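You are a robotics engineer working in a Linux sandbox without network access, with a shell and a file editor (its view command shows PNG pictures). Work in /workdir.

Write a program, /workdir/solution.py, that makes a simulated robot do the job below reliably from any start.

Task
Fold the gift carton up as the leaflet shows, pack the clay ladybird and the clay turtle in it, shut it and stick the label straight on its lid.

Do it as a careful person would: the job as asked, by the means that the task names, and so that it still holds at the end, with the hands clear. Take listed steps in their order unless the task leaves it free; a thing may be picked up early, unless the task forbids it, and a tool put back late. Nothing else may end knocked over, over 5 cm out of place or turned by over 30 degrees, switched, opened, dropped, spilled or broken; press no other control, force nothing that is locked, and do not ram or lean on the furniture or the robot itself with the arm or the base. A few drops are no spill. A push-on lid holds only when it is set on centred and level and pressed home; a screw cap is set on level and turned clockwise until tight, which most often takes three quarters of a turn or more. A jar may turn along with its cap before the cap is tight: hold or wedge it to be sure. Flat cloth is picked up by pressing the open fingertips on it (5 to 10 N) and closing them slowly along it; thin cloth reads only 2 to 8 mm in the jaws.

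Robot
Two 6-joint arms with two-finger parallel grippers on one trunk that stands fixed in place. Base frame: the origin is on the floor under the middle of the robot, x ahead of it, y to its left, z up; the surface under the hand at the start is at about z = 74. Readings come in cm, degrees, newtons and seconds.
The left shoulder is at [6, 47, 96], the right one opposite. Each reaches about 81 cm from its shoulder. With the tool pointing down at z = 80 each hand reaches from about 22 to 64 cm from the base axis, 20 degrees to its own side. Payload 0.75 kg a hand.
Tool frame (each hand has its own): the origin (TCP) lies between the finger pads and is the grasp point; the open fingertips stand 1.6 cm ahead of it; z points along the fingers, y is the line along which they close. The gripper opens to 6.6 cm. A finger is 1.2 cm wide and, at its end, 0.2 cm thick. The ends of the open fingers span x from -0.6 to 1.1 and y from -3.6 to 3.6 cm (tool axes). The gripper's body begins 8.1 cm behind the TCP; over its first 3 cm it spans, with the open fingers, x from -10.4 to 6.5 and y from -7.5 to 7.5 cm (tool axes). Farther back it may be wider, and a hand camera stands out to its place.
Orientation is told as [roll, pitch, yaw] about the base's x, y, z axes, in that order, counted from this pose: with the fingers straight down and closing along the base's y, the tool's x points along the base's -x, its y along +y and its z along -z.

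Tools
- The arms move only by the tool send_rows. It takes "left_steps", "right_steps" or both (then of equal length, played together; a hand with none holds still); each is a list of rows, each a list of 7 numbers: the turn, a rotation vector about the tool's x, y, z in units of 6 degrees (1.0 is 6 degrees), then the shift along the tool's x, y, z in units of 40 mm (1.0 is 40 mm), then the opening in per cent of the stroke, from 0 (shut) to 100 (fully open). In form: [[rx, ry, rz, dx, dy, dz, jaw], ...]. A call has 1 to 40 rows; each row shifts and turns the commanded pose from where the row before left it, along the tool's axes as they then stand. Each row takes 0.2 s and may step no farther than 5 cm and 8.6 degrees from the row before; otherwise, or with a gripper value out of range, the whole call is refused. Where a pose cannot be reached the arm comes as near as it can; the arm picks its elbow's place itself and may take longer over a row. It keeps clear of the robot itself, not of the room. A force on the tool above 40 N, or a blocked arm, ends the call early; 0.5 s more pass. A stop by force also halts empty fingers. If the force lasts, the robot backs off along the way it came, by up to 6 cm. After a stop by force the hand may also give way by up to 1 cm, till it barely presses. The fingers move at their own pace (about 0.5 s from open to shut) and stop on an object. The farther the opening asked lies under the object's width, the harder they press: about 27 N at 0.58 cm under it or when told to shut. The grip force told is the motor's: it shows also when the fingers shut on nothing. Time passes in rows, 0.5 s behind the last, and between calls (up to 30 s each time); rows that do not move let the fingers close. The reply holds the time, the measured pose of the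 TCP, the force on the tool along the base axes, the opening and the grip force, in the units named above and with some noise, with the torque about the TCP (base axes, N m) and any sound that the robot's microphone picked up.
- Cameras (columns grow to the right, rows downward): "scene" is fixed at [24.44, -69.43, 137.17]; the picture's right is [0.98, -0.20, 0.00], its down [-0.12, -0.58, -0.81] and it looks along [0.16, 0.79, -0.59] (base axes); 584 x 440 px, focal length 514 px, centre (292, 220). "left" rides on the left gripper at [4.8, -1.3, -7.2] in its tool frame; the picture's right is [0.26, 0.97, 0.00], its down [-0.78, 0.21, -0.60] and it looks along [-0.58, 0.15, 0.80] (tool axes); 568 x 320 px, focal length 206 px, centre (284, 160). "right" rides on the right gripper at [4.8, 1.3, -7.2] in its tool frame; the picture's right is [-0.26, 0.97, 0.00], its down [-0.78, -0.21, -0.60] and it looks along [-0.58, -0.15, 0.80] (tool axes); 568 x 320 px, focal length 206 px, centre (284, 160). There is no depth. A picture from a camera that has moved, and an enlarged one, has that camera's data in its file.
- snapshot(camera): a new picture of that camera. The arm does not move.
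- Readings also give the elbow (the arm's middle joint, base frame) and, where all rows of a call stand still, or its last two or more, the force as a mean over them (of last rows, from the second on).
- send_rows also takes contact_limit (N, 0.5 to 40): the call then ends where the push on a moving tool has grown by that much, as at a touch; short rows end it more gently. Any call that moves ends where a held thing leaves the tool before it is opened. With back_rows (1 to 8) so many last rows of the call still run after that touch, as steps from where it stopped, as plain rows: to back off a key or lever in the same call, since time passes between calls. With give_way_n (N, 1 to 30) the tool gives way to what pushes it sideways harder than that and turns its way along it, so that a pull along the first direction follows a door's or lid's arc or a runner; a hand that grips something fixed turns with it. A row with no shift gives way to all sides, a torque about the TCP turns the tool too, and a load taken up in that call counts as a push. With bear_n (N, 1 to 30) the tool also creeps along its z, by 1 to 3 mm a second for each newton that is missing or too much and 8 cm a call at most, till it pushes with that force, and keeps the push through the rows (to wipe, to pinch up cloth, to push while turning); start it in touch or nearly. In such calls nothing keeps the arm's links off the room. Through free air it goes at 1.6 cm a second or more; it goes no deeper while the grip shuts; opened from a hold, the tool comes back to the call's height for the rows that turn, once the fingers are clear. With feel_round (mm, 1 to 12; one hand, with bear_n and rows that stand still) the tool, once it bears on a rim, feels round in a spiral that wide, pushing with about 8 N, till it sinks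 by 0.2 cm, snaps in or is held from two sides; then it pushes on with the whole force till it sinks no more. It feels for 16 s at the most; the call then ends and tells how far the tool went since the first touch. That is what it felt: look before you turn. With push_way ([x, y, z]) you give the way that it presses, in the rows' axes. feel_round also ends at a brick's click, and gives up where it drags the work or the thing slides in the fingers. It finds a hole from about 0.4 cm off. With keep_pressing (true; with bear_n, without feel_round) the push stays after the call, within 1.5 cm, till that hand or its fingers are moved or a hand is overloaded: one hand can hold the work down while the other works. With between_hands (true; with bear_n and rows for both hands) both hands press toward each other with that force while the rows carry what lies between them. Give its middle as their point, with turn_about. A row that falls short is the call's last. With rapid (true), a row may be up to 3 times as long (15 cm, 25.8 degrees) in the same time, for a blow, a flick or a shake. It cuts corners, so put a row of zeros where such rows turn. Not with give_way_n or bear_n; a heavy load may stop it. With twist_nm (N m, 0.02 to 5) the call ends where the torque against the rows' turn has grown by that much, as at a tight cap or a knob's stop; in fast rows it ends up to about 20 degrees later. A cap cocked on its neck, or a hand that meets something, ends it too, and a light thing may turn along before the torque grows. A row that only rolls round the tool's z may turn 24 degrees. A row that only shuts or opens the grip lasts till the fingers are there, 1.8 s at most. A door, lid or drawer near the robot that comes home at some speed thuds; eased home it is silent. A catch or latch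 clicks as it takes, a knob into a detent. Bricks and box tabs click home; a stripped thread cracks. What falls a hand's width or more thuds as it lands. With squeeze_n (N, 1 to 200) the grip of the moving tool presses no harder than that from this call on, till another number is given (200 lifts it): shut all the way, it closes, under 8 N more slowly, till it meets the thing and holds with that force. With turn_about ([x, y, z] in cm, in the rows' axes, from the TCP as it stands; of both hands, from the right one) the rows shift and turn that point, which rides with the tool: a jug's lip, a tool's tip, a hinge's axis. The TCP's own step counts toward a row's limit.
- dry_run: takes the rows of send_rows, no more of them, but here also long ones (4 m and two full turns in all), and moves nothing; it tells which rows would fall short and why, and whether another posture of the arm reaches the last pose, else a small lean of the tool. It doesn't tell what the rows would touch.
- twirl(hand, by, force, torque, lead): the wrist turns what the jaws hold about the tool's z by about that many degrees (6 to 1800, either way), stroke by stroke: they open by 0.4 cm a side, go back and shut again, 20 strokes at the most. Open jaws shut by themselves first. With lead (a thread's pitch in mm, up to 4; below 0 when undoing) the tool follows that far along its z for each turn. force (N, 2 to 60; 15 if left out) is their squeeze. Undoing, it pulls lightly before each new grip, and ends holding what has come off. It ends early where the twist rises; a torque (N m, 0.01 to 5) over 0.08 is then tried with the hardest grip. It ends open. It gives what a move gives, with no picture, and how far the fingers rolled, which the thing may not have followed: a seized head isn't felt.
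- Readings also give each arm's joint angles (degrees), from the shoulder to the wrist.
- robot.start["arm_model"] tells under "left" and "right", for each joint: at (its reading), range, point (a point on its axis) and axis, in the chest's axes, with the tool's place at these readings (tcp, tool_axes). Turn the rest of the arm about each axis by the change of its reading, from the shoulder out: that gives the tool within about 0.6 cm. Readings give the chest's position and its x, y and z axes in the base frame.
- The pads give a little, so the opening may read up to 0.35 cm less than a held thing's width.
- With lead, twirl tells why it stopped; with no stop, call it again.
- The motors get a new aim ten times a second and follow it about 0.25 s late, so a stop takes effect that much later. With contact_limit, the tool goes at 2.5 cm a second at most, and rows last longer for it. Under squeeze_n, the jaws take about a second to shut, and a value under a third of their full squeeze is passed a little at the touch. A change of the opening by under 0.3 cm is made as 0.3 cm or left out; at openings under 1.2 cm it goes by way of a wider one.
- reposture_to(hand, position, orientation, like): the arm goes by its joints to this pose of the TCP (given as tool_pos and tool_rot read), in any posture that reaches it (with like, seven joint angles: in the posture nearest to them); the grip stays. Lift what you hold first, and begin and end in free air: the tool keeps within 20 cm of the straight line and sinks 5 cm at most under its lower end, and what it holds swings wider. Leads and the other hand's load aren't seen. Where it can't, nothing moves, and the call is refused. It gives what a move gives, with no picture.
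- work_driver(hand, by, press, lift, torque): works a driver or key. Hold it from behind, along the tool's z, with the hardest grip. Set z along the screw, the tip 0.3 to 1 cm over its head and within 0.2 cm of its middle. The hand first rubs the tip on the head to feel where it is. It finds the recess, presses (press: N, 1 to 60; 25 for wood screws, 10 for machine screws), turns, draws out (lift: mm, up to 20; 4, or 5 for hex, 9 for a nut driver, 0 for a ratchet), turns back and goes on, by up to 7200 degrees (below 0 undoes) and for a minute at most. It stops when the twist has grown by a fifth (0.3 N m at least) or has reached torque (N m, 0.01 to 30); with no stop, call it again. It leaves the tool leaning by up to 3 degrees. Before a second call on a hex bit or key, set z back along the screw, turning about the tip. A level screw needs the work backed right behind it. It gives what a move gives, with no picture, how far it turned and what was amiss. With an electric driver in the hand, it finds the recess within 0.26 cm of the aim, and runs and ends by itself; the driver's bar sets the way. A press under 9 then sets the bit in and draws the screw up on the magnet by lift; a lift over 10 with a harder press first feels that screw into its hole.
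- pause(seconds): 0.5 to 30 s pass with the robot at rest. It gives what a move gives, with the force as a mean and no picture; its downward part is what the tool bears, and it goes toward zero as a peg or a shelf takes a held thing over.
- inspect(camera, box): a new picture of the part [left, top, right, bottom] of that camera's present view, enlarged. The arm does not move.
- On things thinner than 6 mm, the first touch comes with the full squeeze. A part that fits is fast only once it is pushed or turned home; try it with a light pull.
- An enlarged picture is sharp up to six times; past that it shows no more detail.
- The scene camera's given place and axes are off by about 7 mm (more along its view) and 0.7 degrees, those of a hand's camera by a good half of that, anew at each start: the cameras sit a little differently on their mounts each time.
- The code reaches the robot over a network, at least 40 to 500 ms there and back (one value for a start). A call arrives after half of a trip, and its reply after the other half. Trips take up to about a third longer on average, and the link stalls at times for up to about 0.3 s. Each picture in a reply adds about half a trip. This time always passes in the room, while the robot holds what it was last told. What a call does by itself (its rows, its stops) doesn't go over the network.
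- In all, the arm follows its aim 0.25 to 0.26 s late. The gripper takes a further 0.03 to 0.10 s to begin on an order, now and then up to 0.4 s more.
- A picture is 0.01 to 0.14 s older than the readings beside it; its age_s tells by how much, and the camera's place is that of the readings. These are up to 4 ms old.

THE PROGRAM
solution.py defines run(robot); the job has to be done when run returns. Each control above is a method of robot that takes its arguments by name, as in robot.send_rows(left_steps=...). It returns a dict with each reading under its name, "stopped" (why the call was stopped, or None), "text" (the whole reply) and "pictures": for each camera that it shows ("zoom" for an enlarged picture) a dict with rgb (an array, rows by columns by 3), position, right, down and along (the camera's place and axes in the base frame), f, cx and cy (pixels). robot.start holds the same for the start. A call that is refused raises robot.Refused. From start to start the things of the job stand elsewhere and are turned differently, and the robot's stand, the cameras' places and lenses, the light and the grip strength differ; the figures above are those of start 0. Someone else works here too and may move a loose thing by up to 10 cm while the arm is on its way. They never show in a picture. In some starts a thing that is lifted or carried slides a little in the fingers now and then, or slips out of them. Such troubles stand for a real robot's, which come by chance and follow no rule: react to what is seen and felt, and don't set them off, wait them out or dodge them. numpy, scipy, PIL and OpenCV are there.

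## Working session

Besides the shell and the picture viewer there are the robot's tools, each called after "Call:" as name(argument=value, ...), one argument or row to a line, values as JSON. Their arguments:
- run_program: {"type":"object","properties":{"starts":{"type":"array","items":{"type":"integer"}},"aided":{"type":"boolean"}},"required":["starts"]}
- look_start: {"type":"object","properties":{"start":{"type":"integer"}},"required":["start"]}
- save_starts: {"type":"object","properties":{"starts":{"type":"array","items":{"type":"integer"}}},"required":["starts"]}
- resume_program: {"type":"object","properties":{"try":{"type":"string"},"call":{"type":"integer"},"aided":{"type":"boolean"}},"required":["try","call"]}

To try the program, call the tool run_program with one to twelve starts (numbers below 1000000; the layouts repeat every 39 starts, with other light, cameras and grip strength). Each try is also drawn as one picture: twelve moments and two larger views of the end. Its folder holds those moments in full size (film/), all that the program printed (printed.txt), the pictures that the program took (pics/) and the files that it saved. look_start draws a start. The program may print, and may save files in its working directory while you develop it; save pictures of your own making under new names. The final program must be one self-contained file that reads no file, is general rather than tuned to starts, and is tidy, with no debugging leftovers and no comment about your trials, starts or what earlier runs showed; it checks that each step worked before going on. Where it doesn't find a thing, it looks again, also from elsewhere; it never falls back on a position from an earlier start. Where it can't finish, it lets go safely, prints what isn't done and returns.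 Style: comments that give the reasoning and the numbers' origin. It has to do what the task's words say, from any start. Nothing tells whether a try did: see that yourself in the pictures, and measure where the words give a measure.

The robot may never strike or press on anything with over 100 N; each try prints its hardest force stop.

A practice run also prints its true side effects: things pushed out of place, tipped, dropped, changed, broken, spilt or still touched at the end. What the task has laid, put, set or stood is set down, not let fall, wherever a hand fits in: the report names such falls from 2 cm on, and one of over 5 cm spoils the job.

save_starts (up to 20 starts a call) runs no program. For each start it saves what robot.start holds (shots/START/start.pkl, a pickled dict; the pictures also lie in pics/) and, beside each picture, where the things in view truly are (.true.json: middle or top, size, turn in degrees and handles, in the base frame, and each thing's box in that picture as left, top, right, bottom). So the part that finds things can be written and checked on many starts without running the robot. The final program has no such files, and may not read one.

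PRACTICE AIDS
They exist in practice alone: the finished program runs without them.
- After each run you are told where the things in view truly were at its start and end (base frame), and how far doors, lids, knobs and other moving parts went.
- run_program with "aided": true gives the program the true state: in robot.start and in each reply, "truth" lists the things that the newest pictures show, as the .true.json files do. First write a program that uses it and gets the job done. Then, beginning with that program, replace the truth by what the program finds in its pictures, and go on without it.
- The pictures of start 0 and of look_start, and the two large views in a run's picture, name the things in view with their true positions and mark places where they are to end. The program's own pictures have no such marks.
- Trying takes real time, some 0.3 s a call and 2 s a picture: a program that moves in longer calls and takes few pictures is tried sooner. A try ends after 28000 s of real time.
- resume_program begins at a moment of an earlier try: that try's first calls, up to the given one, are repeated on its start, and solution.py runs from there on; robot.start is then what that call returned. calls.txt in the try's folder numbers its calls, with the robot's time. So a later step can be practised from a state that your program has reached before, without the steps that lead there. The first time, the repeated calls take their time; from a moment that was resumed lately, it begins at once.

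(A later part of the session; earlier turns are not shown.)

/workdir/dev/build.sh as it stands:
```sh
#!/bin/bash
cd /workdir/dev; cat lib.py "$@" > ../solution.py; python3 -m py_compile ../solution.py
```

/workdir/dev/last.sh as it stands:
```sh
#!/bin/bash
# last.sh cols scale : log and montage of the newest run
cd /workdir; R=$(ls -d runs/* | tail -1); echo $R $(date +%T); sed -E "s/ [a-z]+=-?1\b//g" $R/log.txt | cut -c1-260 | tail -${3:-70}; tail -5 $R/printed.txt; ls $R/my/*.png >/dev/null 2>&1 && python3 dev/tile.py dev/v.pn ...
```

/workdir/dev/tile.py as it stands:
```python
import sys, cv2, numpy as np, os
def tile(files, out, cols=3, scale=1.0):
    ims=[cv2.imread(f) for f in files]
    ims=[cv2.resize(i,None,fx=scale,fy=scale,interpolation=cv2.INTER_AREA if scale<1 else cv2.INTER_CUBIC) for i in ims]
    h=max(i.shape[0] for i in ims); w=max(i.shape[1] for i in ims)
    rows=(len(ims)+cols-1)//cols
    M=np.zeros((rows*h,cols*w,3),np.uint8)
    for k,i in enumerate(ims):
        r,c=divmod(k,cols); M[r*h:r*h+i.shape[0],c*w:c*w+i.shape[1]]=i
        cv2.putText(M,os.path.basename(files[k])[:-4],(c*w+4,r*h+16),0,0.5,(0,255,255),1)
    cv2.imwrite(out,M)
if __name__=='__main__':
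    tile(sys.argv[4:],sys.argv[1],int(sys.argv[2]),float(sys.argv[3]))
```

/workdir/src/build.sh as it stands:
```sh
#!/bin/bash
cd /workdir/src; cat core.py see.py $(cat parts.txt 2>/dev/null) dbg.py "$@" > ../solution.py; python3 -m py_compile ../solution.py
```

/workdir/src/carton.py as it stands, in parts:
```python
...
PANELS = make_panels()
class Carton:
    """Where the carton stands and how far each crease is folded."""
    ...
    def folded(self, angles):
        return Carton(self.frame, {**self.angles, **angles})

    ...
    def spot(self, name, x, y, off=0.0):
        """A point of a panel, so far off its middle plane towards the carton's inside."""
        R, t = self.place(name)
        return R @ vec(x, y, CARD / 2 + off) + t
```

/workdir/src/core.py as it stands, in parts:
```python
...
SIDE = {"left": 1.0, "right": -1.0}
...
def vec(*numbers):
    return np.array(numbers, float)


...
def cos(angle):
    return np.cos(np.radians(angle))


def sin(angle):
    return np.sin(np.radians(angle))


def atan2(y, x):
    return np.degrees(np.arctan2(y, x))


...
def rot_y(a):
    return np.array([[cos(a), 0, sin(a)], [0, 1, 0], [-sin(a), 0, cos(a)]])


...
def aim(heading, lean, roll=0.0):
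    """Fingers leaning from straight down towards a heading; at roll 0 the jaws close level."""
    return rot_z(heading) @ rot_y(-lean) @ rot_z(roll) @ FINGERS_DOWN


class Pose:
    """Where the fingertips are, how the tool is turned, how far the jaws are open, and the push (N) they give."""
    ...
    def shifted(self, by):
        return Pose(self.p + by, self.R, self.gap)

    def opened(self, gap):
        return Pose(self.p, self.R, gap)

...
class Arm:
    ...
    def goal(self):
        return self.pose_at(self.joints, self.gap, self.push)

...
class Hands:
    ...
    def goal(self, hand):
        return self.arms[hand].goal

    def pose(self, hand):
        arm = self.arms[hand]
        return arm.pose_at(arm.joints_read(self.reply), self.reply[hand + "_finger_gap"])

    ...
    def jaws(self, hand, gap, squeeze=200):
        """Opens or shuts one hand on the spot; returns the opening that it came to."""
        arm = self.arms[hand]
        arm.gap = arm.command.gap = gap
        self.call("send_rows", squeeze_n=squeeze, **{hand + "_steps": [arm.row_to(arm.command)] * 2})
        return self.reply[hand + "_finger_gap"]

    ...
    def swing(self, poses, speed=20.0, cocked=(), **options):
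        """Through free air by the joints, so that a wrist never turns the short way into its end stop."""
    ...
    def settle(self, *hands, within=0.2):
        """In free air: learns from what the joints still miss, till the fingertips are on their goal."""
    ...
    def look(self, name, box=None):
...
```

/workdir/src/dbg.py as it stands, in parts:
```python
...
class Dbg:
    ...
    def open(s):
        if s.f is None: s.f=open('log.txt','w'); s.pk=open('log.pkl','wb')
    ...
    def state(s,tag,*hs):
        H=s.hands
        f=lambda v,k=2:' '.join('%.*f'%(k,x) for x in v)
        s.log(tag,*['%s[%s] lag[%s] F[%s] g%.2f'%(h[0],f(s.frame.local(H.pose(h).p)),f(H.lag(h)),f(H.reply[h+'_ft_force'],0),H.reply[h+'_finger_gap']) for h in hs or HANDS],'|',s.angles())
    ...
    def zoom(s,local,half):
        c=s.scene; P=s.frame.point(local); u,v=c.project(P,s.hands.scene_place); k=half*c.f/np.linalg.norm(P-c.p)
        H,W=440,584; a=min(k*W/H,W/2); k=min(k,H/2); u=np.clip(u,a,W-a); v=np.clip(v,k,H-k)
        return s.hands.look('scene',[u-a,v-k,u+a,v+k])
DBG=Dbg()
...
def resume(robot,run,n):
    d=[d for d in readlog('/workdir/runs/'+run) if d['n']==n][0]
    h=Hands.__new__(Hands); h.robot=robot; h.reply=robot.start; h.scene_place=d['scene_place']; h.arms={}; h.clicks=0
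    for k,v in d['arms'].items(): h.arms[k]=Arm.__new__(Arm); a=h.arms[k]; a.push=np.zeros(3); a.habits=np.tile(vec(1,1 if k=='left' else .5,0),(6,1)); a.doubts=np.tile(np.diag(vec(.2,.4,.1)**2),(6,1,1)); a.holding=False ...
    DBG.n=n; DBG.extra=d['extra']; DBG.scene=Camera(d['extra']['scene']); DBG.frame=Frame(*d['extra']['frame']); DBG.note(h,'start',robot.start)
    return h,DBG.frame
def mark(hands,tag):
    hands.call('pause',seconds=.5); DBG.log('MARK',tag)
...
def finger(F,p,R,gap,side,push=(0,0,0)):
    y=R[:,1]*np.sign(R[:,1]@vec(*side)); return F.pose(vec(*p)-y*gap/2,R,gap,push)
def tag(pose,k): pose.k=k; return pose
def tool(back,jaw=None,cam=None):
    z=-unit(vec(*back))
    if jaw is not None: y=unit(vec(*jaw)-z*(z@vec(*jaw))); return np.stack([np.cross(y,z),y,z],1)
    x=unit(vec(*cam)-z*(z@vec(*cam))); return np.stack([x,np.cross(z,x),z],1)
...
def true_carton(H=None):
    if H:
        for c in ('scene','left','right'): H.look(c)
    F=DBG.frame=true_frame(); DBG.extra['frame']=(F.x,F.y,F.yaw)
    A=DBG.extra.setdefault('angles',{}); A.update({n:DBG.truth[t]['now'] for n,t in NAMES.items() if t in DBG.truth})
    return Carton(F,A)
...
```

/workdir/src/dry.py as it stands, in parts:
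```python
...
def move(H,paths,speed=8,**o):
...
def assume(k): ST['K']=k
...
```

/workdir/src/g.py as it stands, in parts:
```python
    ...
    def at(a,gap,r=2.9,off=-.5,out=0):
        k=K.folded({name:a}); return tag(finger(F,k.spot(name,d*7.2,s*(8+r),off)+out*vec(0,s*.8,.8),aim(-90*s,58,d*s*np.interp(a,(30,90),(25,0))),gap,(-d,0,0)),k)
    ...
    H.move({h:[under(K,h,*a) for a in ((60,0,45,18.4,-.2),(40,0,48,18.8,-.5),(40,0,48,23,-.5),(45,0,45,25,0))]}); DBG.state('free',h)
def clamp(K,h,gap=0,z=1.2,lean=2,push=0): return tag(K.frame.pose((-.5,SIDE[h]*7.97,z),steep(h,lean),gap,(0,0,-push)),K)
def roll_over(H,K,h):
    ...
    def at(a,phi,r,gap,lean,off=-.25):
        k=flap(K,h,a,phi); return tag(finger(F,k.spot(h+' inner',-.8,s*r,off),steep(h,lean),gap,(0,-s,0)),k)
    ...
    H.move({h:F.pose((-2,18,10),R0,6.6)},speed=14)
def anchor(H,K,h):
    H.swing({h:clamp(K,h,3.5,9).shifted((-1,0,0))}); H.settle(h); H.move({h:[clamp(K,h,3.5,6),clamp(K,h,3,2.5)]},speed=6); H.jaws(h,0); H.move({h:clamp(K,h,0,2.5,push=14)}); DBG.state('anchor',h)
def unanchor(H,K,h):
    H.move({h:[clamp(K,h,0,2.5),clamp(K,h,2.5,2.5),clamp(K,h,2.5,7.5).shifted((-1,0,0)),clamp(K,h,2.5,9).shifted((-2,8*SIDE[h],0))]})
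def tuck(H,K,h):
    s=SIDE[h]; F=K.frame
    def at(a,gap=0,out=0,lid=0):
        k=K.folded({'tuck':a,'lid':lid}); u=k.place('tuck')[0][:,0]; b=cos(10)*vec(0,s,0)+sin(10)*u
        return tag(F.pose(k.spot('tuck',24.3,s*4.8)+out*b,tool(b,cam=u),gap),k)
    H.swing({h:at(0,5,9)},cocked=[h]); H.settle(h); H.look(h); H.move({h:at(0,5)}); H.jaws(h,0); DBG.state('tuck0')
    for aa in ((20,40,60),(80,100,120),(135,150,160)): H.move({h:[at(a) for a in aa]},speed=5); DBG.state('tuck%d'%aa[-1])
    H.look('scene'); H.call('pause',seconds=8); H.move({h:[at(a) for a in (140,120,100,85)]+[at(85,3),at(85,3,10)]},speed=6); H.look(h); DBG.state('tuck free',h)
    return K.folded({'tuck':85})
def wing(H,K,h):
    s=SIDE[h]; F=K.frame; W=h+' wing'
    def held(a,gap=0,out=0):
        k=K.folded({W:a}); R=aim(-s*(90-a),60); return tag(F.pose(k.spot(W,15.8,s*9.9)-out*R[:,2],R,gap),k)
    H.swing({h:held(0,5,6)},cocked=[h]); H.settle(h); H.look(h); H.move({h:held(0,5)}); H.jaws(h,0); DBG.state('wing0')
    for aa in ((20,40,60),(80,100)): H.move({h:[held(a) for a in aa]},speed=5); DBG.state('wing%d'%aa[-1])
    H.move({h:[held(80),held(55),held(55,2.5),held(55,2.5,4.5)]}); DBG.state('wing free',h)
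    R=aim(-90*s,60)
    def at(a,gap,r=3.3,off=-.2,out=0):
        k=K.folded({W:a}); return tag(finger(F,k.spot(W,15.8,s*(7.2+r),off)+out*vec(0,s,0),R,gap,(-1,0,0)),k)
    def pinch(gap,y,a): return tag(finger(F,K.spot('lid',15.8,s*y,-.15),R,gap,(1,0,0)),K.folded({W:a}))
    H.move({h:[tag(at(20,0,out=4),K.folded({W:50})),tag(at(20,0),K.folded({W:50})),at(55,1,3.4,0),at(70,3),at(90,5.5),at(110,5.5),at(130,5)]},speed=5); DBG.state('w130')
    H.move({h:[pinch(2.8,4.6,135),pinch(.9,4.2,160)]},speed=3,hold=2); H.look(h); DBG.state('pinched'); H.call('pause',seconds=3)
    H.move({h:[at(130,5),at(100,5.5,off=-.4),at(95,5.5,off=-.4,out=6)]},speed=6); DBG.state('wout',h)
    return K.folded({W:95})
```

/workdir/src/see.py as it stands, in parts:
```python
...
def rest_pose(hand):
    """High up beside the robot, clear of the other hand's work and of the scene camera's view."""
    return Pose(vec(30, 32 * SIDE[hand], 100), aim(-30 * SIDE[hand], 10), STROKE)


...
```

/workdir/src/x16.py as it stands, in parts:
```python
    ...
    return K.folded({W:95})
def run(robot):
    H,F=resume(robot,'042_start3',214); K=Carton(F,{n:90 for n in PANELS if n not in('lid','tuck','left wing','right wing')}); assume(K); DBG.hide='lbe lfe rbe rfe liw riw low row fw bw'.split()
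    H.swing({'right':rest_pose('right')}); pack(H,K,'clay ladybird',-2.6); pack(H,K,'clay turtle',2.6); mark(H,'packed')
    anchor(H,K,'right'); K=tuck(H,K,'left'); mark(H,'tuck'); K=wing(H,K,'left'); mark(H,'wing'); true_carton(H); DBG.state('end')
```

```bash
cd /workdir/src; python3 - <<'E'
import re
for f in ('g.py','x16.py'):
    s=open(f).read()
    s=s.replace("def clamp(K,h,gap=0,z=1.2,lean=2,push=0): return tag(K.frame.pose((-.5,","def clamp(K,h,gap=0,z=1.2,lean=2,push=0,x=-.5): return tag(K.frame.pose((x,")
    s=s.replace("[clamp(K,h,3.5,6),clamp(K,h,3,2.5)]},speed=6); H.jaws(h,0); H.move({h:clamp(K,h,0,2.5,push=14)})","[clamp(K,h,3,3.8,x=-1.8)]},speed=6); H.jaws(h,0); H.move({h:clamp(K,h,0,3.8,push=14,x=-1.8)})")
    s=s.replace("[clamp(K,h,0,2.5),clamp(K,h,2.5,2.5),clamp(K,h,2.5,7.5).shifted((-1,0,0))","[clamp(K,h,0,3.8,x=-1.8),clamp(K,h,2.5,3.8,x=-1.8),clamp(K,h,2.5,7.5,x=-2.8)")
    s=s.replace("H.swing({h:at(0,5,9)},cocked=[h])","H.swing({h:at(0,5,9)})")
    open(f,'w').write(s)
E
Q=1 python3 dry.py x16.py 0,0 2>&1 | sed -E 's/,? ?[lr]\.f[+-]\/(left|right) (rim|inner|outer|front ear|back ear) -0\.[0-7]//g' | cut -c1-200 | tail -19; ./build.sh x16.py
```

```text
19 L60<91 [-56, 8, 123, 23, 41, 106] [32, -20, 120, 0, 71, 2]
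20 L62<92 [-56, 8, 123, 23, 41, 106] [62, 29, 91, -13, 53, -113]
21 L62<92 [-56, 8, 123, 23, 41, 106] [62, 34, 93, -15, 45, -110]
22 L62<92 [-56, 8, 123, 23, 41, 106] [62, 34, 93, -15, 45, -110]
23 L70<92, [-17, 18, 125, -98, 71, -38] [62, 34, 93, -15, 45, -110]
24 L70<92, [-30, 25, 116, -109, 63, -37] [62, 34, 93, -15, 45, -110]
25 L71<92, [-36, 25, 128, -131, 66, 41] [62, 34, 93, -15, 45, -110]
26 L71<92, [-36, 40, 125, -136, 84, 109] [62, 34, 93, -15, 45, -110]
27 L71<92, l.f+/left wing -1.3, [-32, 47, 116, -128, 89, 146] [62, 34, 93, -15, 45, -110]
28 L72<92 l.f+/left wing -0.9, [-22, 26, 143, -122, 83, 76] [62, 34, 93, -15, 45, -110]
29 L78<92, [-30, -10, 115, -13, 14, 14] [62, 34, 93, -15, 45, -110]
30 L78<92, [-19, 17, 123, 96, -55, -47] [62, 34, 93, -15, 45, -110]
31 L78<92, [-27, 25, 119, 87, -50, -43] [62, 34, 93, -15, 45, -110]
32 L79<92, [-63, 19, 131, -54, -38, 28] [62, 34, 93, -15, 45, -110]
33 L79<92, l.rail/r.rail -0.9, [-74, 34, 100, -110, -67, 51] [62, 34, 93, -15, 45, -110]
34 L80<92 l.rail/r.rail 0.5, [-64, 9, 140, -49, -36, 27] [62, 34, 93, -15, 45, -110]
35 L85<92, [-33, 27, 113, 85, -46, -47] [62, 34, 93, -15, 45, -110]
36 L86<92, [-35, 28, 112, 84, -45, -47] [62, 34, 93, -15, 45, -110], l.f-/left wing -0.3
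37 L87<92, [-22, 22, 124, 89, -52, -40] [62, 34, 93, -15, 45, -110]
```

```bash
cd /workdir/src; sed -i 's/R=aim(-s\*(90-a),60)/R=aim(-s*(90-a),52)/; s/for aa in ((20,40,60),(80,100))/for aa in ((20,40,60),(75,92))/; s/k.spot(W,15.8,s\*9.9)/k.spot(W,16.2,s*10.4)/; s/\[held(80),held(55),held(55,2.5),held(55,2.5,4.5)\]/[held(70),held(48),held(48,2.5),held(48,2.5,4.5)]/' g.py x16.py; Q=1 python3 dry.py x16.py 0,0 2>&1 | sed -E 's/,? ?[lr]\.f[+-]\/(left|right) (rim|inner|outer|front ear|back ear) -0\.[0-7]//g' | cut -c1-200 | tail -8; ./build.sh x16.py
```

```text
30 L78<92, [-22, 13, 121, 108, -49, -61] [62, 34, 93, -15, 45, -110]
31 L78<92, [-29, 21, 117, 100, -44, -57] [62, 34, 93, -15, 45, -110]
32 L79<92, [-62, 15, 128, -71, -27, 46] [62, 34, 93, -15, 45, -110]
33 L79<92, [-72, 27, 107, -112, -56, 59] [62, 34, 93, -15, 45, -110], l.rail/r.rail 0.7
34 L80<92, [-57, 3, 138, -48, -17, 36] [62, 34, 93, -15, 45, -110]
35 L85<92, [-33, 27, 113, 85, -46, -47] [62, 34, 93, -15, 45, -110]
36 L86<92, [-35, 28, 112, 84, -45, -47] [62, 34, 93, -15, 45, -110], l.f-/left wing -0.3
37 L87<92, [-22, 22, 124, 89, -52, -40] [62, 34, 93, -15, 45, -110]
```

Call:
resume_program(
  try="042_start3",
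  call=214,
  aided=true,
)

```text
start 3: the program ran to its end; ended at 656 s after 77 calls; force stops 0; side effects: gift right side is still touched; gift right inner is still touched; picture: runs/043_start3/film.png
truly, at the start (base frame, cm): gift carton middle [33.5, 0.1, 74.7], turned -90.0 degrees; clay ladybird middle [50.1, 21.9, 75.5], turned -81.0 degrees; gift carton inside top [33.9, 0.1, 74.9], turned -90.0 degrees; clay turtle middle [49.0, 34.8, 75.5], turned -90.0 degrees; label middle [43.9, -32.0, 82.1], turned -90.0 degrees; gift carton right outer wall middle [33.4, -11.2, 74.7], turned to 0.0 degrees (shut 90.0, open 0.0); gift carton right wall top middle [33.4, -14.5, 74.7], turned to -0.0 degrees (shut 90.0, open 0.0); gift carton right inner wall middle [33.4, -17.7, 74.7], turned to -0.0 degrees (shut 90.0, open 0.0); gift carton right front ear middle [25.7, -10.0, 74.7], turned to -0.0 degrees (shut 90.0, open 0.0); gift carton right back ear middle [41.1, -10.1, 74.7], turned to 0.0 degrees (shut 90.0, open 0.0); gift carton front wall middle [25.7, 0.1, 74.7], turned to 0.0 degrees (shut 90.0, open 0.0); gift carton back wall middle [41.4, 0.0, 74.7], turned to -0.0 degrees (shut 90.0, open 0.0); blue craft board middle [41.0, 0.0, 74.3], turned -90.0 degrees; gift carton left inner wall middle [33.6, 17.8, 74.7], turned to -0.0 degrees (shut 90.0, open 0.0); gift carton right lid wing middle [49.0, -9.3, 74.7], turned to 0.0 degrees (shut 90.0, open 0.0); gift carton left wall top middle [33.5, 14.6, 74.7], turned to -0.0 degrees (shut 90.0, open 0.0)
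truly, at the end (base frame, cm): gift carton middle [33.7, 2.3, 75.0], turned -90.0 degrees; clay ladybird middle [34.2, -0.1, 76.0], turned 1.0 degrees; gift carton inside top [34.1, 2.3, 75.1], turned -90.0 degrees; clay turtle middle [34.0, 4.8, 76.1], turned 1.0 degrees; label middle [43.9, -31.9, 82.1], turned -90.0 degrees; gift carton right wall top middle [33.7, -5.9, 80.6], turned to 95.2 degrees (shut 90.0, open 0.0); gift carton right front ear middle [30.9, -5.8, 77.6], turned to 89.4 degrees (shut 90.0, open 0.0); gift carton right outer wall middle [33.7, -6.2, 77.7], turned to 89.6 degrees (shut 90.0, open 0.0); gift carton right inner wall middle [33.7, -5.5, 77.7], turned to 85.2 degrees (shut 90.0, open 0.0); gift carton left lid wing middle [36.6, 8.9, 85.9], turned to 96.7 degrees (shut 90.0, open 0.0); gift carton front wall middle [28.8, 2.2, 77.9], turned to 89.5 degrees (shut 90.0, open 0.0); gift carton right lid wing middle [38.7, -7.4, 85.3], turned to 0.7 degrees (shut 90.0, open 0.0); gift carton left wall top middle [33.7, 10.1, 81.2], turned to 81.5 degrees (shut 90.0, open 0.0); gift carton left back ear middle [36.4, 10.2, 78.0], turned to 89.4 degrees (shut 90.0, open 0.0); gift carton back wall middle [38.6, 2.2, 77.9], turned to 89.8 degrees (shut 90.0, open 0.0); gift carton left outer wall middle [33.7, 10.5, 78.2], turned to 89.6 degrees (shut 90.0, open 0.0)
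truly, parts that move: gift carton right outer wall turns from 90 (shut) to 0 (open) degrees: 0 at the start, 0 to 90.3 on the way, 89.6 at the end; gift carton right wall top turns from 90 (shut) to 0 (open) degrees: -0 at the start, -0 to 95.2 on the way, 95.2 at the end; gift carton right inner wall turns from 90 (shut) to 0 (open) degrees: -0 at the start, -0 to 111.9 on the way, 85.2 at the end; gift carton right front ear turns from 90 (shut) to 0 (open) degrees: -0 at the start, -0 to 98.2 on the way, 89.4 at the end; gift carton right back ear turns from 90 (shut) to 0 (open) degrees: 0 at the start, 0 to 101.4 on the way, 89.4 at the end; gift carton front wall turns from 90 (shut) to 0 (open) degrees: 0 at the start, 0 to 89.5 on the way, 89.5 at the end; gift carton back wall turns from 90 (shut) to 0 (open) degrees: -0 at the start, -0 to 89.8 on the way, 89.8 at the end; gift carton left inner wall turns from 90 (shut) to 0 (open) degrees: -0 at the start, -0.1 to 108.2 on the way, 97.7 at the end
```

```bash
cd /workdir; dev/last.sh 4 0.55
```

```text
runs/043_start3 13:39:52
224 got l[16.89 19.27 0.13] lag[0.05 0.12 -0.27] F[1 -0 2] g3.74 | C0.0,0.0,0.2 y-1 t0
231 set l[0.14 -2.47 0.41] lag[-0.16 0.12 -0.29] F[-0 -2 2] g4.62 | rwt=94 C0.0,0.0,0.1 y-1 t0
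233 {'name': 'clay ladybird', 'centre': [34.3, 0.0, 75.8], 'size': [5.4, 3.8, 1.8], 'yaw': 2.0, 'tilt': 0, 'foot_top_z': [74.9, 76.8]}
243 got l[16.09 32.20 0.33] lag[-0.00 0.13 -0.07] F[1 0 4] g3.74 | rwt=94 C0.0,0.0,0.1 y-1 t0
250 set l[0.10 2.61 0.61] lag[-0.20 0.00 -0.09] F[-2 3 3] g4.66 | C0.0,0.0,0.1 y-1 t0
252 {'name': 'clay turtle', 'centre': [34.0, 5.0, 75.8], 'size': [5.8, 4.2, 1.8], 'yaw': 2.0, 'tilt': 0, 'foot_top_z': [74.9, 76.7]}
254 MARK packed
258 anchor r[-1.81 -8.06 3.84] lag[-0.01 -0.09 0.04] F[1 -2 18] g0.89 | lwt=82 rwt=94 C-0.1,0.1,0.3 y-1 t1
265 tuck0 l[5.00 4.80 19.57] lag[0.10 -0.00 0.02] F[-2 3 4] g0.18 r[-1.94 -8.10 3.80] lag[-0.14 -0.13 -0.00] F[1 -2 20] g0.89 | rwt=94 C-0.2,0.1,0.3 y-1 t1
266 tuck60 l[1.28 4.73 17.82] lag[-0.16 -0.07 0.27] F[1 2 7] g0.22 r[-1.94 -8.13 3.78] lag[-0.14 -0.17 -0.02] F[1 -1 20] g0.85 | lid=2 rwt=95 tf=57 C-0.2,0.0,0.4 y-1 t2
267 tuck120 l[1.36 4.87 13.77] lag[-0.07 0.07 0.22] F[-5 4 8] g0.18 r[-1.94 -8.12 3.78] lag[-0.14 -0.16 -0.02] F[1 -0 20] g0.89 | lwt=82 lid=2 rwt=95 tf=119 C-0.2,0.0,0.3 y-1 t1
268 tuck160 l[3.34 4.88 12.06] lag[-0.20 0.07 0.27] F[-6 4 9] g0.18 r[-1.94 -8.12 3.78] lag[-0.14 -0.16 -0.02] F[1 -1 19] g0.89 | llw=-22 lwt=82 lid=2 rwt=95 tf=157 C-0.1,0.0,0.3 y-1 t1
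272 tuck free l[-0.94 14.63 15.88] lag[-0.13 -0.03 -0.17] F[5 -2 -8] g3.00 | llw=-10 lid=2 rwt=95 C-0.1,0.0,0.3 y-2 t1
273 MARK tuck
279 wing0 l[4.97 10.36 11.34] lag[0.07 -0.04 -0.11] F[-5 3 3] g0.18 r[-1.96 -8.15 3.76] lag[-0.16 -0.18 -0.04] F[1 -0 19] g0.89 | lwt=82 rwt=95 C-0.1,0.0,0.3 y-2 t1
280 wing60 l[1.98 8.69 11.30] lag[-0.14 -0.11 -0.15] F[-2 6 2] g0.18 r[-1.96 -8.15 3.76] lag[-0.16 -0.18 -0.04] F[1 0 19] g0.89 | llw=60 lwt=82 rwt=95 C-0.1,0.0,0.3 y-2 t1
281 wing92 l[1.41 6.83 11.31] lag[-0.28 -0.27 -0.14] F[-1 6 0] g0.18 r[-1.96 -8.14 3.76] lag[-0.16 -0.17 -0.04] F[1 1 19] g0.89 | llw=91 lwt=82 rwt=95 tf=88 C-0.1,0.0,0.3 y-2 t1
282 wing free l[-0.23 11.66 14.10] lag[-0.11 -0.05 -0.12] F[4 -7 -6] g2.52 | llw=45 lwt=82 rwt=95 C-0.1,0.0,0.3 y-2 t1
283 w130 l[4.67 5.30 10.83] lag[-0.07 0.07 -0.22] F[-6 6 3] g5.03 r[-1.96 -8.17 3.75] lag[-0.16 -0.20 -0.05] F[1 -1 20] g0.89 | llw=122 lwt=82 rwt=95 tf=88 C-0.1,0.0,0.4 y-2 t2
285 pinched l[4.75 4.29 10.85] lag[0.15 0.09 -0.20] F[-2 2 2] g0.93 r[-1.97 -8.20 3.74] lag[-0.16 -0.24 -0.06] F[1 0 20] g0.85 | llw=166 lwt=82 rwt=95 tf=88 C-0.1,0.0,0.4 y-2 t2
287 wout l[4.32 13.16 10.85] lag[-0.00 -0.15 -0.20] F[7 -4 -7] g5.51 | llw=97 lwt=82 rwt=95 C-0.1,0.0,0.4 y-2 t2
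288 MARK wing
291 end l[4.01 13.30 10.87] lag[-0.05 -0.13 -0.18] F[7 -4 -6] g5.51 r[-1.65 -8.24 3.73] lag[-0.17 -0.22 -0.07] F[1 -0 19] g0.85 | llw=97 lwt=82 rwt=95 C0.0,0.0,0.4 y0 t2
```

```bash
cd /workdir/src
python3 - <<'E'
s=open('g.py').read()
a=s.index('def anchor'); b=s.index('def tuck')
s=s[:a]+'''def side_grip(K,h,gap=0,out=0,push=0):
    b=vec(-sin(37),0,cos(37)); return K.frame.pose(vec(.5,SIDE[h]*7.97,3.8)+out*b,tool(b,cam=(-1,0,0)),gap,(0,0,-push))
def anchor(H,K,h):
    H.swing({h:side_grip(K,h,3,6).shifted((0,7*SIDE[h],2))}); H.move({h:side_grip(K,h,3,5)}); H.settle(h); H.move({h:side_grip(K,h,3)},speed=6); H.jaws(h,0); H.move({h:side_grip(K,h,push=12)}); DBG.state('anchor',h)
def unanchor(H,K,h):
    H.move({h:[side_grip(K,h),side_grip(K,h,2.5),side_grip(K,h,2.5,5),side_grip(K,h,2.5,6).shifted((0,9*SIDE[h],2))]})
'''+s[b:]+'''def shut(H,K,h):
    s=SIDE[h]; F=K.frame
    def at(a,t,dt,dl,up=0,more=0):
        k=K.folded({'lid':a,'tuck':t}); f=k.spot('tuck',20.3+dt,0,-.15); r=k.spot('lid',20.3-dl,0,-.15); d=r-f; R=rot_y(-atan2(d[2],d[0]))
        return tag(F.pose((f+r)/2+up*R[:,2],R@aim(-90*s,np.interp(a,(0,60),(35,18))),np.linalg.norm(d)+more),k)
    def press(a,push=0,off=0,x=17.5):
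        k=K.folded({'lid':a,'tuck':180-a}); return tag(F.pose(k.spot('lid',x,0,-.3-off),rot_y(-8)@aim(-90*s,15),0,(0,0,-push)),k)
    H.swing({h:at(0,88,2.2,1.2,5,1)}); H.settle(h); H.look(h); H.look('scene'); mark(H,'above')
    H.move({h:[at(0,88,2.2,1.2,0,.6),at(3,100,2.2,1.6)]},speed=4); DBG.state('on',h)
    for q in ([(12,110,2.2,2),(22,112,2.2,2.2)],[(32,112,2.4,2.5),(42,114,2.7,3)],[(50,120,3,3.5)],[(58,120,3,3.5),(67,116,2.8,3.5)]):
        H.move({h:[at(*a) for a in q]},speed=3); DBG.state('lid%d'%q[-1][0],h); DBG.zoom((0,0,8),12)
    H.move({h:[at(72,108,1,3),press(80)]},speed=4); DBG.state('80',h)
    for p in (0,8,18): H.move({h:press(90,p)},speed=3); DBG.state('p%d'%p,h)
    H.move({h:[press(90),press(90,0,6)]}); H.move({h:H.goal(h).shifted((0,s*10,3)).opened(6.6)}); H.look(h); DBG.zoom((0,0,8),12); DBG.state('shut',h)
'''
open('g.py','w').write(s)
open('x17.py','w').write(s+'''def run(robot):
    H,F=resume(robot,'043_start3',291); K=Carton(F,{n:90 for n in PANELS if n not in('lid','right wing')}).folded({'left wing':97,'tuck':88}); assume(K); DBG.hide='lbe lfe rbe rfe liw riw low row fw bw lwt rwt'.split()
    H.move({'left':H.goal('left').shifted((-2,6,4))}); h='right'
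    H.move({h:[clamp(K,h,0,3.8,x=-1.8),clamp(K,h,2.5,3.8,x=-1.8),clamp(K,h,2.5,7.5,x=-2.8),clamp(K,h,2.5,9).shifted((-2,8*SIDE[h],0))]})
    anchor(H,K,'left'); K=wing(H,K,'right'); unanchor(H,K,'left'); H.move({h:H.goal(h).shifted((-2,-6,4))}); H.swing({h:rest_pose(h)}); K=true_carton(H) if robot else K; mark(H,'wings')
    shut(H,K,'left'); true_carton(H); mark(H,'shut')
''')
E
Q=1 python3 dry.py x17.py 0,0 2>&1 | sed -E 's/,? ?[lr]\.f[+-]\/(left|right) (rim|inner|outer|front ear|back ear) -0\.[0-7]//g' | cut -c1-200 ; ./build.sh x17.py
```

```text
1 L107, [-13, 11, 131, 99, -58, -45] [62, 34, 93, -15, 45, -110]
2 L108, [-13, 11, 131, 99, -58, -45] [58, 17, 111, -14, 45, -112]
3 L64<109 [-30, -10, 115, 77, -14, -77] [58, 17, 111, -14, 45, -112]
4 L64<109 [-68, 11, 126, 55, 43, -110] [58, 17, 111, -14, 45, -112]
5 L64<109 [-71, 24, 111, 53, 45, -110] [58, 17, 111, -14, 45, -112]
6 L64<109 [-67, 31, 109, 59, 40, -114] [58, 17, 111, -14, 45, -112]
7 L64<109 [-67, 31, 109, 59, 40, -114] [58, 17, 111, -14, 45, -112]
8 L80<109, [-67, 31, 109, 59, 40, -114] [30, -10, 115, -61, 14, -23]
9 L80<109, [-67, 31, 109, 59, 40, -114] [28, 17, 114, -108, -47, 66]
10 L80<109, [-67, 31, 109, 59, 40, -114] [34, 25, 110, -101, -42, 62]
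11 L81<109, [-67, 31, 109, 59, 40, -114] [65, 20, 119, 79, -27, -55]
12 L81<109, [-67, 31, 109, 59, 40, -114] [74, 32, 96, 115, -58, -64]
13 L82<109, [-67, 31, 109, 59, 40, -114] [60, 9, 130, 59, -17, -46]
14 L87<109, [-67, 31, 109, 59, 40, -114] [38, 31, 105, -86, -43, 52]
15 L88<109, [-67, 31, 109, 59, 40, -114] [39, 32, 104, -86, -42, 53], r.f+/right wing -0.3
16 L89<109, [-67, 31, 109, 59, 40, -114] [29, 25, 117, -88, -50, 44]
17 L66<109, [-67, 8, 130, 57, 41, -111] [29, 25, 117, -88, -50, 44]
18 L109 [-67, 8, 130, 57, 41, -111] [21, 14, 126, -96, -54, 47]
19 L109 [-67, 8, 130, 57, 41, -111] [30, -10, 115, -48, -14, 25]
20 L109 [-67, 8, 130, 57, 41, -111] [32, -20, 120, 0, 71, 2]
21 L98<110 l.f-/tuck -1.0, l.f-/left wing -0.5, l.f+/lid -0.7, l.f+/left wing -0.7, [-37, 43, 57, -46, 83, 50] [32, -20, 120, 0, 71, 2]
22 L99<110 [-40, 38, 73, -45, 71, 58] [32, -20, 120, 0, 71, 2]
23 L101<110 [-47, 30, 84, -34, 56, 57] [32, -20, 120, 0, 71, 2]
24 L101<110 [-56, 26, 95, -15, 39, 45] [32, -20, 120, 0, 71, 2]
25 L101<110 [-60, 25, 98, 0, 32, 33] [32, -20, 120, 0, 71, 2]
26 L101<110 [-67, 27, 103, 34, 27, 0] [32, -20, 120, 0, 71, 2]
27 L102<110 [-60, 30, 92, -1, 41, 32] [32, -20, 120, 0, 71, 2]
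28 L103<110 [-60, 32, 93, -1, 39, 32] [32, -20, 120, 0, 71, 2]
29 L103<110 [-60, 32, 93, -1, 39, 32] [32, -20, 120, 0, 71, 2]
30 L103<110 [-60, 32, 93, -1, 39, 32] [32, -20, 120, 0, 71, 2]
31 L104<110 [-60, 26, 89, -1, 48, 32] [32, -20, 120, 0, 71, 2]
32 L104<110 [-52, 9, 108, -4, 46, 42] [32, -20, 120, 0, 71, 2]
```

```bash
cd /workdir/src; sed -i "s/H.swing({h:rest_pose(h)}); K=true/H.swing({h:rest_pose(h) for h in HANDS}); K=true/" x17.py; python3 dry.py x17.py 0,0 2>&1 | sed -E 's/,? ?[lr]\.f[+-]\/(left|right) (rim|inner|outer|front ear|back ear) -0\.[0-7]//g' | grep / ; ./build.sh x17.py
```

```text
15 L88<109, r.f+/right wing -0.3
```

Call:
resume_program(
  try="043_start3",
  call=291,
  aided=true,
)

```text
start 3: the program ran to its end; ended at 761 s after 59 calls; force stops 0; side effects: none; picture: runs/044_start3/film.png
truly, at the start (base frame, cm): gift carton middle [33.5, 0.1, 74.7], turned -90.0 degrees; clay ladybird middle [50.1, 21.9, 75.5], turned -81.0 degrees; gift carton inside top [33.9, 0.1, 74.9], turned -90.0 degrees; clay turtle middle [49.0, 34.8, 75.5], turned -90.0 degrees; label middle [43.9, -32.0, 82.1], turned -90.0 degrees; gift carton right outer wall middle [33.4, -11.2, 74.7], turned to 0.0 degrees (shut 90.0, open 0.0); gift carton right wall top middle [33.4, -14.5, 74.7], turned to -0.0 degrees (shut 90.0, open 0.0); gift carton right inner wall middle [33.4, -17.7, 74.7], turned to -0.0 degrees (shut 90.0, open 0.0); gift carton right front ear middle [25.7, -10.0, 74.7], turned to -0.0 degrees (shut 90.0, open 0.0); gift carton right back ear middle [41.1, -10.1, 74.7], turned to 0.0 degrees (shut 90.0, open 0.0); gift carton front wall middle [25.7, 0.1, 74.7], turned to 0.0 degrees (shut 90.0,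 open 0.0); gift carton back wall middle [41.4, 0.0, 74.7], turned to -0.0 degrees (shut 90.0, open 0.0); blue craft board middle [41.0, 0.0, 74.3], turned -90.0 degrees; gift carton left inner wall middle [33.6, 17.8, 74.7], turned to -0.0 degrees (shut 90.0, open 0.0); gift carton right lid wing middle [49.0, -9.3, 74.7], turned to 0.0 degrees (shut 90.0, open 0.0); gift carton left wall top middle [33.5, 14.6, 74.7], turned to -0.0 degrees (shut 90.0, open 0.0)
truly, at the end (base frame, cm): gift carton middle [31.6, 3.4, 74.7], turned -89.0 degrees; clay ladybird middle [32.2, 0.9, 75.8], turned 2.0 degrees; gift carton inside top [32.0, 3.4, 74.9], turned -89.0 degrees; clay turtle middle [32.1, 6.2, 75.8], turned 2.0 degrees; label middle [43.9, -31.9, 82.1], turned -90.0 degrees; gift carton left lid wing middle [32.1, 10.4, 83.6], turned to 96.1 degrees (shut 90.0, open 0.0); gift carton tuck flap middle [29.5, 3.4, 87.1], turned to 97.0 degrees (shut 90.0, open 0.0); gift carton left wall top middle [31.5, 11.4, 80.7], turned to 83.5 degrees (shut 90.0, open 0.0); gift carton lid middle [34.0, 3.4, 84.7], turned to 31.6 degrees (shut 90.0, open 0.0); gift carton left inner wall middle [31.5, 11.1, 77.9], turned to 95.7 degrees (shut 90.0, open 0.0); gift carton left outer wall middle [31.5, 11.8, 77.7], turned to 89.6 degrees (shut 90.0, open 0.0); gift carton back wall middle [36.5, 3.5, 77.7], turned to 90.1 degrees (shut 90.0, open 0.0); gift carton front wall middle [26.7, 3.4, 77.7], turned to 89.6 degrees (shut 90.0, open 0.0); gift carton right lid wing middle [32.3, -3.5, 83.6], turned to 96.4 degrees (shut 90.0, open 0.0); gift carton right wall top middle [31.7, -4.6, 80.6], turned to 93.6 degrees (shut 90.0, open 0.0); gift carton right outer wall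 middle [31.7, -4.9, 77.7], turned to 89.5 degrees (shut 90.0, open 0.0)
truly, parts that move: gift carton right outer wall turns from 90 (shut) to 0 (open) degrees: 0 at the start, 0 to 90.3 on the way, 89.5 at the end; gift carton right wall top turns from 90 (shut) to 0 (open) degrees: -0 at the start, -0 to 95.2 on the way, 93.6 at the end; gift carton right inner wall turns from 90 (shut) to 0 (open) degrees: -0 at the start, -0 to 86.5 on the way, 85.6 at the end; gift carton right front ear turns from 90 (shut) to 0 (open) degrees: -0 at the start, -0 to -0 on the way, -0 at the end; gift carton right back ear turns from 90 (shut) to 0 (open) degrees: 0 at the start, 0 to 0 on the way, 0 at the end; gift carton front wall turns from 90 (shut) to 0 (open) degrees: 0 at the start, 0 to 89.6 on the way, 89.6 at the end; gift carton back wall turns from 90 (shut) to 0 (open) degrees: -0 at the start, -0 to 91.3 on the way, 90.1 at the end; gift carton left inner wall turns from 90 (shut) to 0 (open) degrees: -0 at the start, -0 to 98.8 on the way, 95.7 at the end
```

```bash
cd /workdir; dev/last.sh 4 0.55 | sed -E 's/l\[[^|]*r\[/r[/'
```

```text
runs/044_start3 13:51:31
301 anchor l[0.42 7.95 3.68] lag[-0.08 -0.02 -0.12] F[4 1 17] g0.89 | llw=97 C-0.1,-0.1,0.2 y-1 t0
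307 wing0 r[4.84 -10.40 11.42] lag[-0.06 0.00 -0.03] F[-6 -4 2] g0.18 | llw=97 C0.0,0.0,0.2 y0 t0
308 wing60 r[2.21 -8.86 11.42] lag[0.08 -0.06 -0.03] F[-1 -6 2] g0.18 | llw=97 rlw=59 C-0.0,-0.1,0.2 y1 t0
309 wing92 r[1.72 -7.17 11.44] lag[0.02 -0.08 -0.01] F[-0 -8 2] g0.18 | llw=97 rlw=91 tf=87 C-0.0,-0.1,0.2 y1 t0
310 wing free r[-0.09 -11.63 14.14] lag[0.02 0.08 -0.08] F[5 7 -5] g2.52 | llw=97 rlw=45 tf=87 C0.0,0.0,0.2 y1 t0
311 w130 r[4.69 -5.39 10.89] lag[-0.05 -0.16 -0.16] F[-8 -8 4] g4.96 | llw=97 rlw=125 tf=87 C0.1,-0.0,0.4 y1 t1
313 pinched r[4.88 -4.66 11.02] lag[0.29 -0.45 -0.03] F[-7 -8 4] g0.93 | llw=97 rlw=166 tf=87 C0.1,-0.0,0.4 y2 t2
315 wout r[4.31 -13.36 11.10] lag[-0.02 -0.05 0.05] F[8 5 -7] g5.55 | llw=97 rlw=97 C0.1,-0.0,0.3 y2 t1
324 MARK wings
329 MARK above
330 on l[3.50 -0.03 14.60] lag[0.12 -0.02 0.04] F[12 -9 -1] g2.74 | lid=4 rlw=97 tf=103 C0.1,-0.0,0.1 y0 t0
331 lid22 l[1.44 -0.00 13.66] lag[0.50 0.03 0.51] F[10 -8 0] g2.74 | lid=15 rlw=97 tf=112 C-0.1,0.0,0.1 y0 t0
333 lid42 l[-0.72 -0.14 11.37] lag[0.34 -0.13 0.55] F[8 -8 1] g3.29 | lid=31 rlw=96 tf=125 C-0.6,-0.1,0.1 y0 t0
335 lid50 l[-1.23 -0.19 10.13] lag[0.13 -0.18 0.53] F[3 -1 5] g3.40 | lid=38 rlw=96 tf=132 C-0.9,-0.1,0.1 y0 t0
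337 lid67 l[-2.23 -0.24 8.10] lag[0.01 -0.24 0.38] F[0 -1 8] g3.59 | lid=58 rlw=96 tf=131 C-1.0,-0.0,0.1 y0 t0
339 80 l[-1.15 -0.71 9.18] lag[0.56 -0.69 1.69] F[-6 11 16] g2.74 | lid=57 rlw=96 tf=145 C-0.9,-0.5,0.5 y2 t5
340 p0 l[-0.49 -0.71 8.96] lag[1.37 -0.64 2.63] F[0 4 24] g2.74 | lid=66 rlw=96 tf=145 C-0.8,-0.5,1.2 y2 t12
341 p8 l[-0.42 -0.69 8.87] lag[1.44 -0.61 2.54] F[2 -1 28] g2.74 | lid=67 rlw=96 tf=145 C-0.7,-0.5,1.2 y2 t13
342 p18 l[-1.55 -0.66 7.86] lag[0.30 -0.64 1.54] F[4 -6 30] g3.40 | lid=77 rlw=96 tf=134 C-0.8,-0.5,1.0 y2 t11
346 shut l[-1.30 9.91 15.24] lag[0.05 -0.07 -0.08] F[7 -9 -1] g6.59 | llw=96 lid=32 rlw=96 tf=97 C-2.2,1.3,0.1 y-2 t0
350 MARK shut
```

```bash
cd /workdir; python3 dev/tile.py dev/v.png 3 0.6 runs/044_start3/my/33[2468].png runs/044_start3/my/34[56].png
```

```text
(no output)
```

View /workdir/dev/v.png

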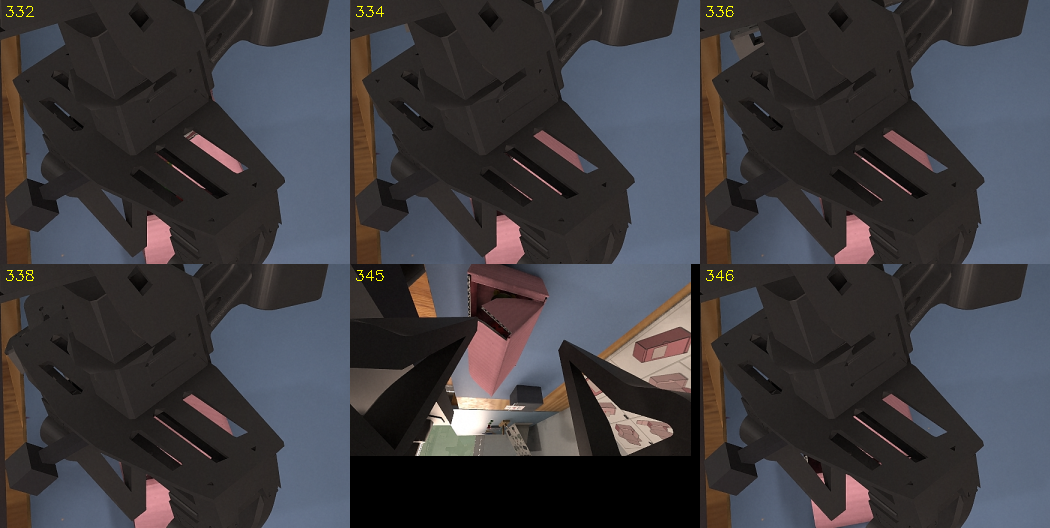

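```bash
cd /workdir/src
python3 - <<'E'
s=open('g.py').read()
a=s.index('    def press(a,push')
s=s[:a]+'''    def press(a,push=0,off=0,x=17):
        k=K.folded({'lid':a,'tuck':180-a}); return tag(finger(F,k.spot('lid',x,0,-.3-off)+(-.6,0,0),rot_y(np.interp(a,(75,90),(-20,0)))@aim(-90*s,15),6,(1,0,0),(0,0,-push)),k)
    if DBG.n!=329: H.swing({h:at(0,88,2.2,1.2,5,1)}); H.settle(h); H.look(h); H.look('scene'); mark(H,'above')
    H.move({h:[at(0,88,2.2,1.2,0,.6),at(3,100,2.2,1.6)]},speed=4); DBG.state('on',h)
    for q in ([(12,110,2.2,2),(22,112,2.2,2.2)],[(32,110,2.3,2.4),(42,110,2.4,2.8)],[(52,110,2.6,3.2),(62,110,2.6,3.3)],[(69,110,2.6,3.3),(75,108,2.5,3.3)]):
        H.move({h:[at(*a) for a in q]},speed=3); DBG.state('lid%d'%q[-1][0],h)
    H.move({h:press(78)},speed=4); DBG.state('78',h); H.look(h)
    for p in (0,8,18): H.move({h:press(90,p)},speed=3); DBG.state('p%d'%p,h)
    H.move({h:[press(90),press(90,0,6)]}); H.move({h:H.goal(h).shifted((0,s*4,3)).opened(6.6)}); H.look(h); DBG.zoom((0,0,6),10); DBG.state('shut',h)
'''
open('g.py','w').write(s)
open('x17.py','w').write(s+'''def run(robot):
    H,F=resume(robot,'044_start3',329); K=Carton(F,{n:90 for n in PANELS if n not in('lid',)}).folded({'left wing':97,'right wing':97,'tuck':88}); assume(K); DBG.hide='lbe lfe rbe rfe liw riw low row fw bw lwt rwt'.split()
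    H.swing({'right':Pose(vec(36,-52,98),aim(0,10),6.6)}); shut(H,K,'left'); true_carton(H); mark(H,'shut')
''')
E
python3 dry.py x17.py 0,0 2>&1 ; ./build.sh x17.py
```

```text
(no output)
```

Call:
resume_program(
  try="044_start3",
  call=329,
  aided=true,
)

```text
start 3: the program ran to its end; ended at 766 s after 25 calls; force stops 0; side effects: none; picture: runs/045_start3/film.png
truly, at the start (base frame, cm): gift carton middle [33.5, 0.1, 74.7], turned -90.0 degrees; clay ladybird middle [50.1, 21.9, 75.5], turned -81.0 degrees; gift carton inside top [33.9, 0.1, 74.9], turned -90.0 degrees; clay turtle middle [49.0, 34.8, 75.5], turned -90.0 degrees; label middle [43.9, -32.0, 82.1], turned -90.0 degrees; gift carton right outer wall middle [33.4, -11.2, 74.7], turned to 0.0 degrees (shut 90.0, open 0.0); gift carton right wall top middle [33.4, -14.5, 74.7], turned to -0.0 degrees (shut 90.0, open 0.0); gift carton right inner wall middle [33.4, -17.7, 74.7], turned to -0.0 degrees (shut 90.0, open 0.0); gift carton right front ear middle [25.7, -10.0, 74.7], turned to -0.0 degrees (shut 90.0, open 0.0); gift carton right back ear middle [41.1, -10.1, 74.7], turned to 0.0 degrees (shut 90.0, open 0.0); gift carton front wall middle [25.7, 0.1, 74.7], turned to 0.0 degrees (shut 90.0, open 0.0); gift carton back wall middle [41.4, 0.0, 74.7], turned to -0.0 degrees (shut 90.0, open 0.0); blue craft board middle [41.0, 0.0, 74.3], turned -90.0 degrees; gift carton left inner wall middle [33.6, 17.8, 74.7], turned to -0.0 degrees (shut 90.0, open 0.0); gift carton right lid wing middle [49.0, -9.3, 74.7], turned to 0.0 degrees (shut 90.0, open 0.0); gift carton left wall top middle [33.5, 14.6, 74.7], turned to -0.0 degrees (shut 90.0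, open 0.0)
truly, at the end (base frame, cm): gift carton middle [32.9, 2.5, 74.7], turned -85.0 degrees; label middle [43.9, -31.9, 82.1], turned -90.0 degrees; gift carton tuck flap middle [28.7, 2.1, 82.2], turned to 105.6 degrees (shut 90.0, open 0.0); gift carton lid middle [33.4, 2.5, 82.7], turned to 63.4 degrees (shut 90.0, open 0.0); gift carton left lid wing middle [31.8, 9.3, 80.8], turned to 97.0 degrees (shut 90.0, open 0.0); gift carton left wall top middle [32.1, 10.5, 80.7], turned to 83.6 degrees (shut 90.0, open 0.0); gift carton front wall middle [27.9, 2.0, 77.7], turned to 89.3 degrees (shut 90.0, open 0.0); gift carton left inner wall middle [32.1, 10.1, 77.9], turned to 95.7 degrees (shut 90.0, open 0.0); gift carton left outer wall middle [32.1, 10.8, 77.7], turned to 89.6 degrees (shut 90.0, open 0.0); gift carton back wall middle [37.7, 2.9, 77.7], turned to 91.2 degrees (shut 90.0, open 0.0); gift carton right wall top middle [33.6, -5.5, 80.6], turned to 93.7 degrees (shut 90.0, open 0.0); blue craft board middle [40.9, 0.1, 74.3], turned -90.0 degrees; label feeder middle [48.4, -32.0, 78.3], turned -90.0 degrees
truly, parts that move: gift carton right outer wall turns from 90 (shut) to 0 (open) degrees: 0 at the start, 0 to 89.6 on the way, 89.5 at the end; gift carton right wall top turns from 90 (shut) to 0 (open) degrees: -0 at the start, -0 to 95.2 on the way, 93.7 at the end; gift carton right inner wall turns from 90 (shut) to 0 (open) degrees: -0 at the start, -0 to 85.6 on the way, 85.6 at the end; gift carton right front ear turns from 90 (shut) to 0 (open) degrees: -0 at the start, -0 to 89.4 on the way, 89.4 at the end; gift carton right back ear turns from 90 (shut) to 0 (open) degrees: 0 at the start, 0 to 0 on the way, 0 at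 the end; gift carton front wall turns from 90 (shut) to 0 (open) degrees: 0 at the start, 0 to 89.6 on the way, 89.3 at the end; gift carton back wall turns from 90 (shut) to 0 (open) degrees: -0 at the start, -0 to 91.3 on the way, 91.2 at the end; gift carton left inner wall turns from 90 (shut) to 0 (open) degrees: -0 at the start, -0 to 98.8 on the way, 95.7 at the end
```

```bash
cd /workdir; dev/last.sh 3 0.7
```

```text
runs/045_start3 13:56:29
336 MARK above
337 on l[3.49 0.07 14.70] lag[0.05 0.07 0.14] F[12 -9 -1] g2.74 | llw=97 lid=4 rlw=97 tf=101 C0.1,-0.0,0.1 y0 t0
338 lid22 l[1.37 0.10 13.68] lag[0.38 0.12 0.53] F[10 -10 1] g2.74 | llw=97 lid=16 rlw=97 tf=111 C0.0,0.0,0.1 y0 t0
339 lid42 l[-0.67 -0.02 11.79] lag[0.42 -0.00 0.70] F[7 -8 4] g3.11 | llw=97 lid=34 rlw=97 tf=115 C-0.1,0.0,0.1 y0 t0
340 lid62 l[-2.29 -0.22 8.84] lag[-0.03 -0.22 0.31] F[0 -2 8] g3.55 | llw=97 lid=58 rlw=97 tf=114 C-0.1,0.0,0.1 y0 t0
341 lid75 l[-2.80 -0.20 7.22] lag[-0.12 -0.21 0.31] F[-1 -2 6] g3.55 | llw=97 lid=71 rlw=97 tf=113 C-0.1,0.0,0.1 y0 t0
342 78 l[-4.18 0.03 7.15] lag[0.40 0.05 0.34] F[-3 8 3] g6.07 | llw=97 lid=70 rlw=97 tf=104 C-0.8,0.1,0.1 y2 t0
344 p0 l[-4.64 -0.00 6.64] lag[0.26 0.01 0.29] F[-5 8 3] g6.03 | llw=97 lid=84 rlw=97 tf=96 C-0.9,0.1,0.1 y2 t0
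345 p8 l[-4.74 0.30 5.97] lag[0.14 0.31 -0.38] F[-1 -1 4] g6.03 | llw=97 lid=92 rlw=97 tf=94 C-1.0,0.4,0.1 y2 t0
346 p18 l[-4.78 0.39 5.87] lag[0.10 0.40 -0.48] F[0 -4 15] g6.07 | llw=97 lid=92 rlw=97 tf=94 C-1.0,0.4,0.1 y2 t0
350 shut l[-4.83 4.01 15.13] lag[-0.13 0.00 -0.22] F[5 -10 -3] g6.59 | llw=97 lid=63 rlw=97 tf=106 C-1.0,0.4,0.1 y2 t0
354 MARK shut
```

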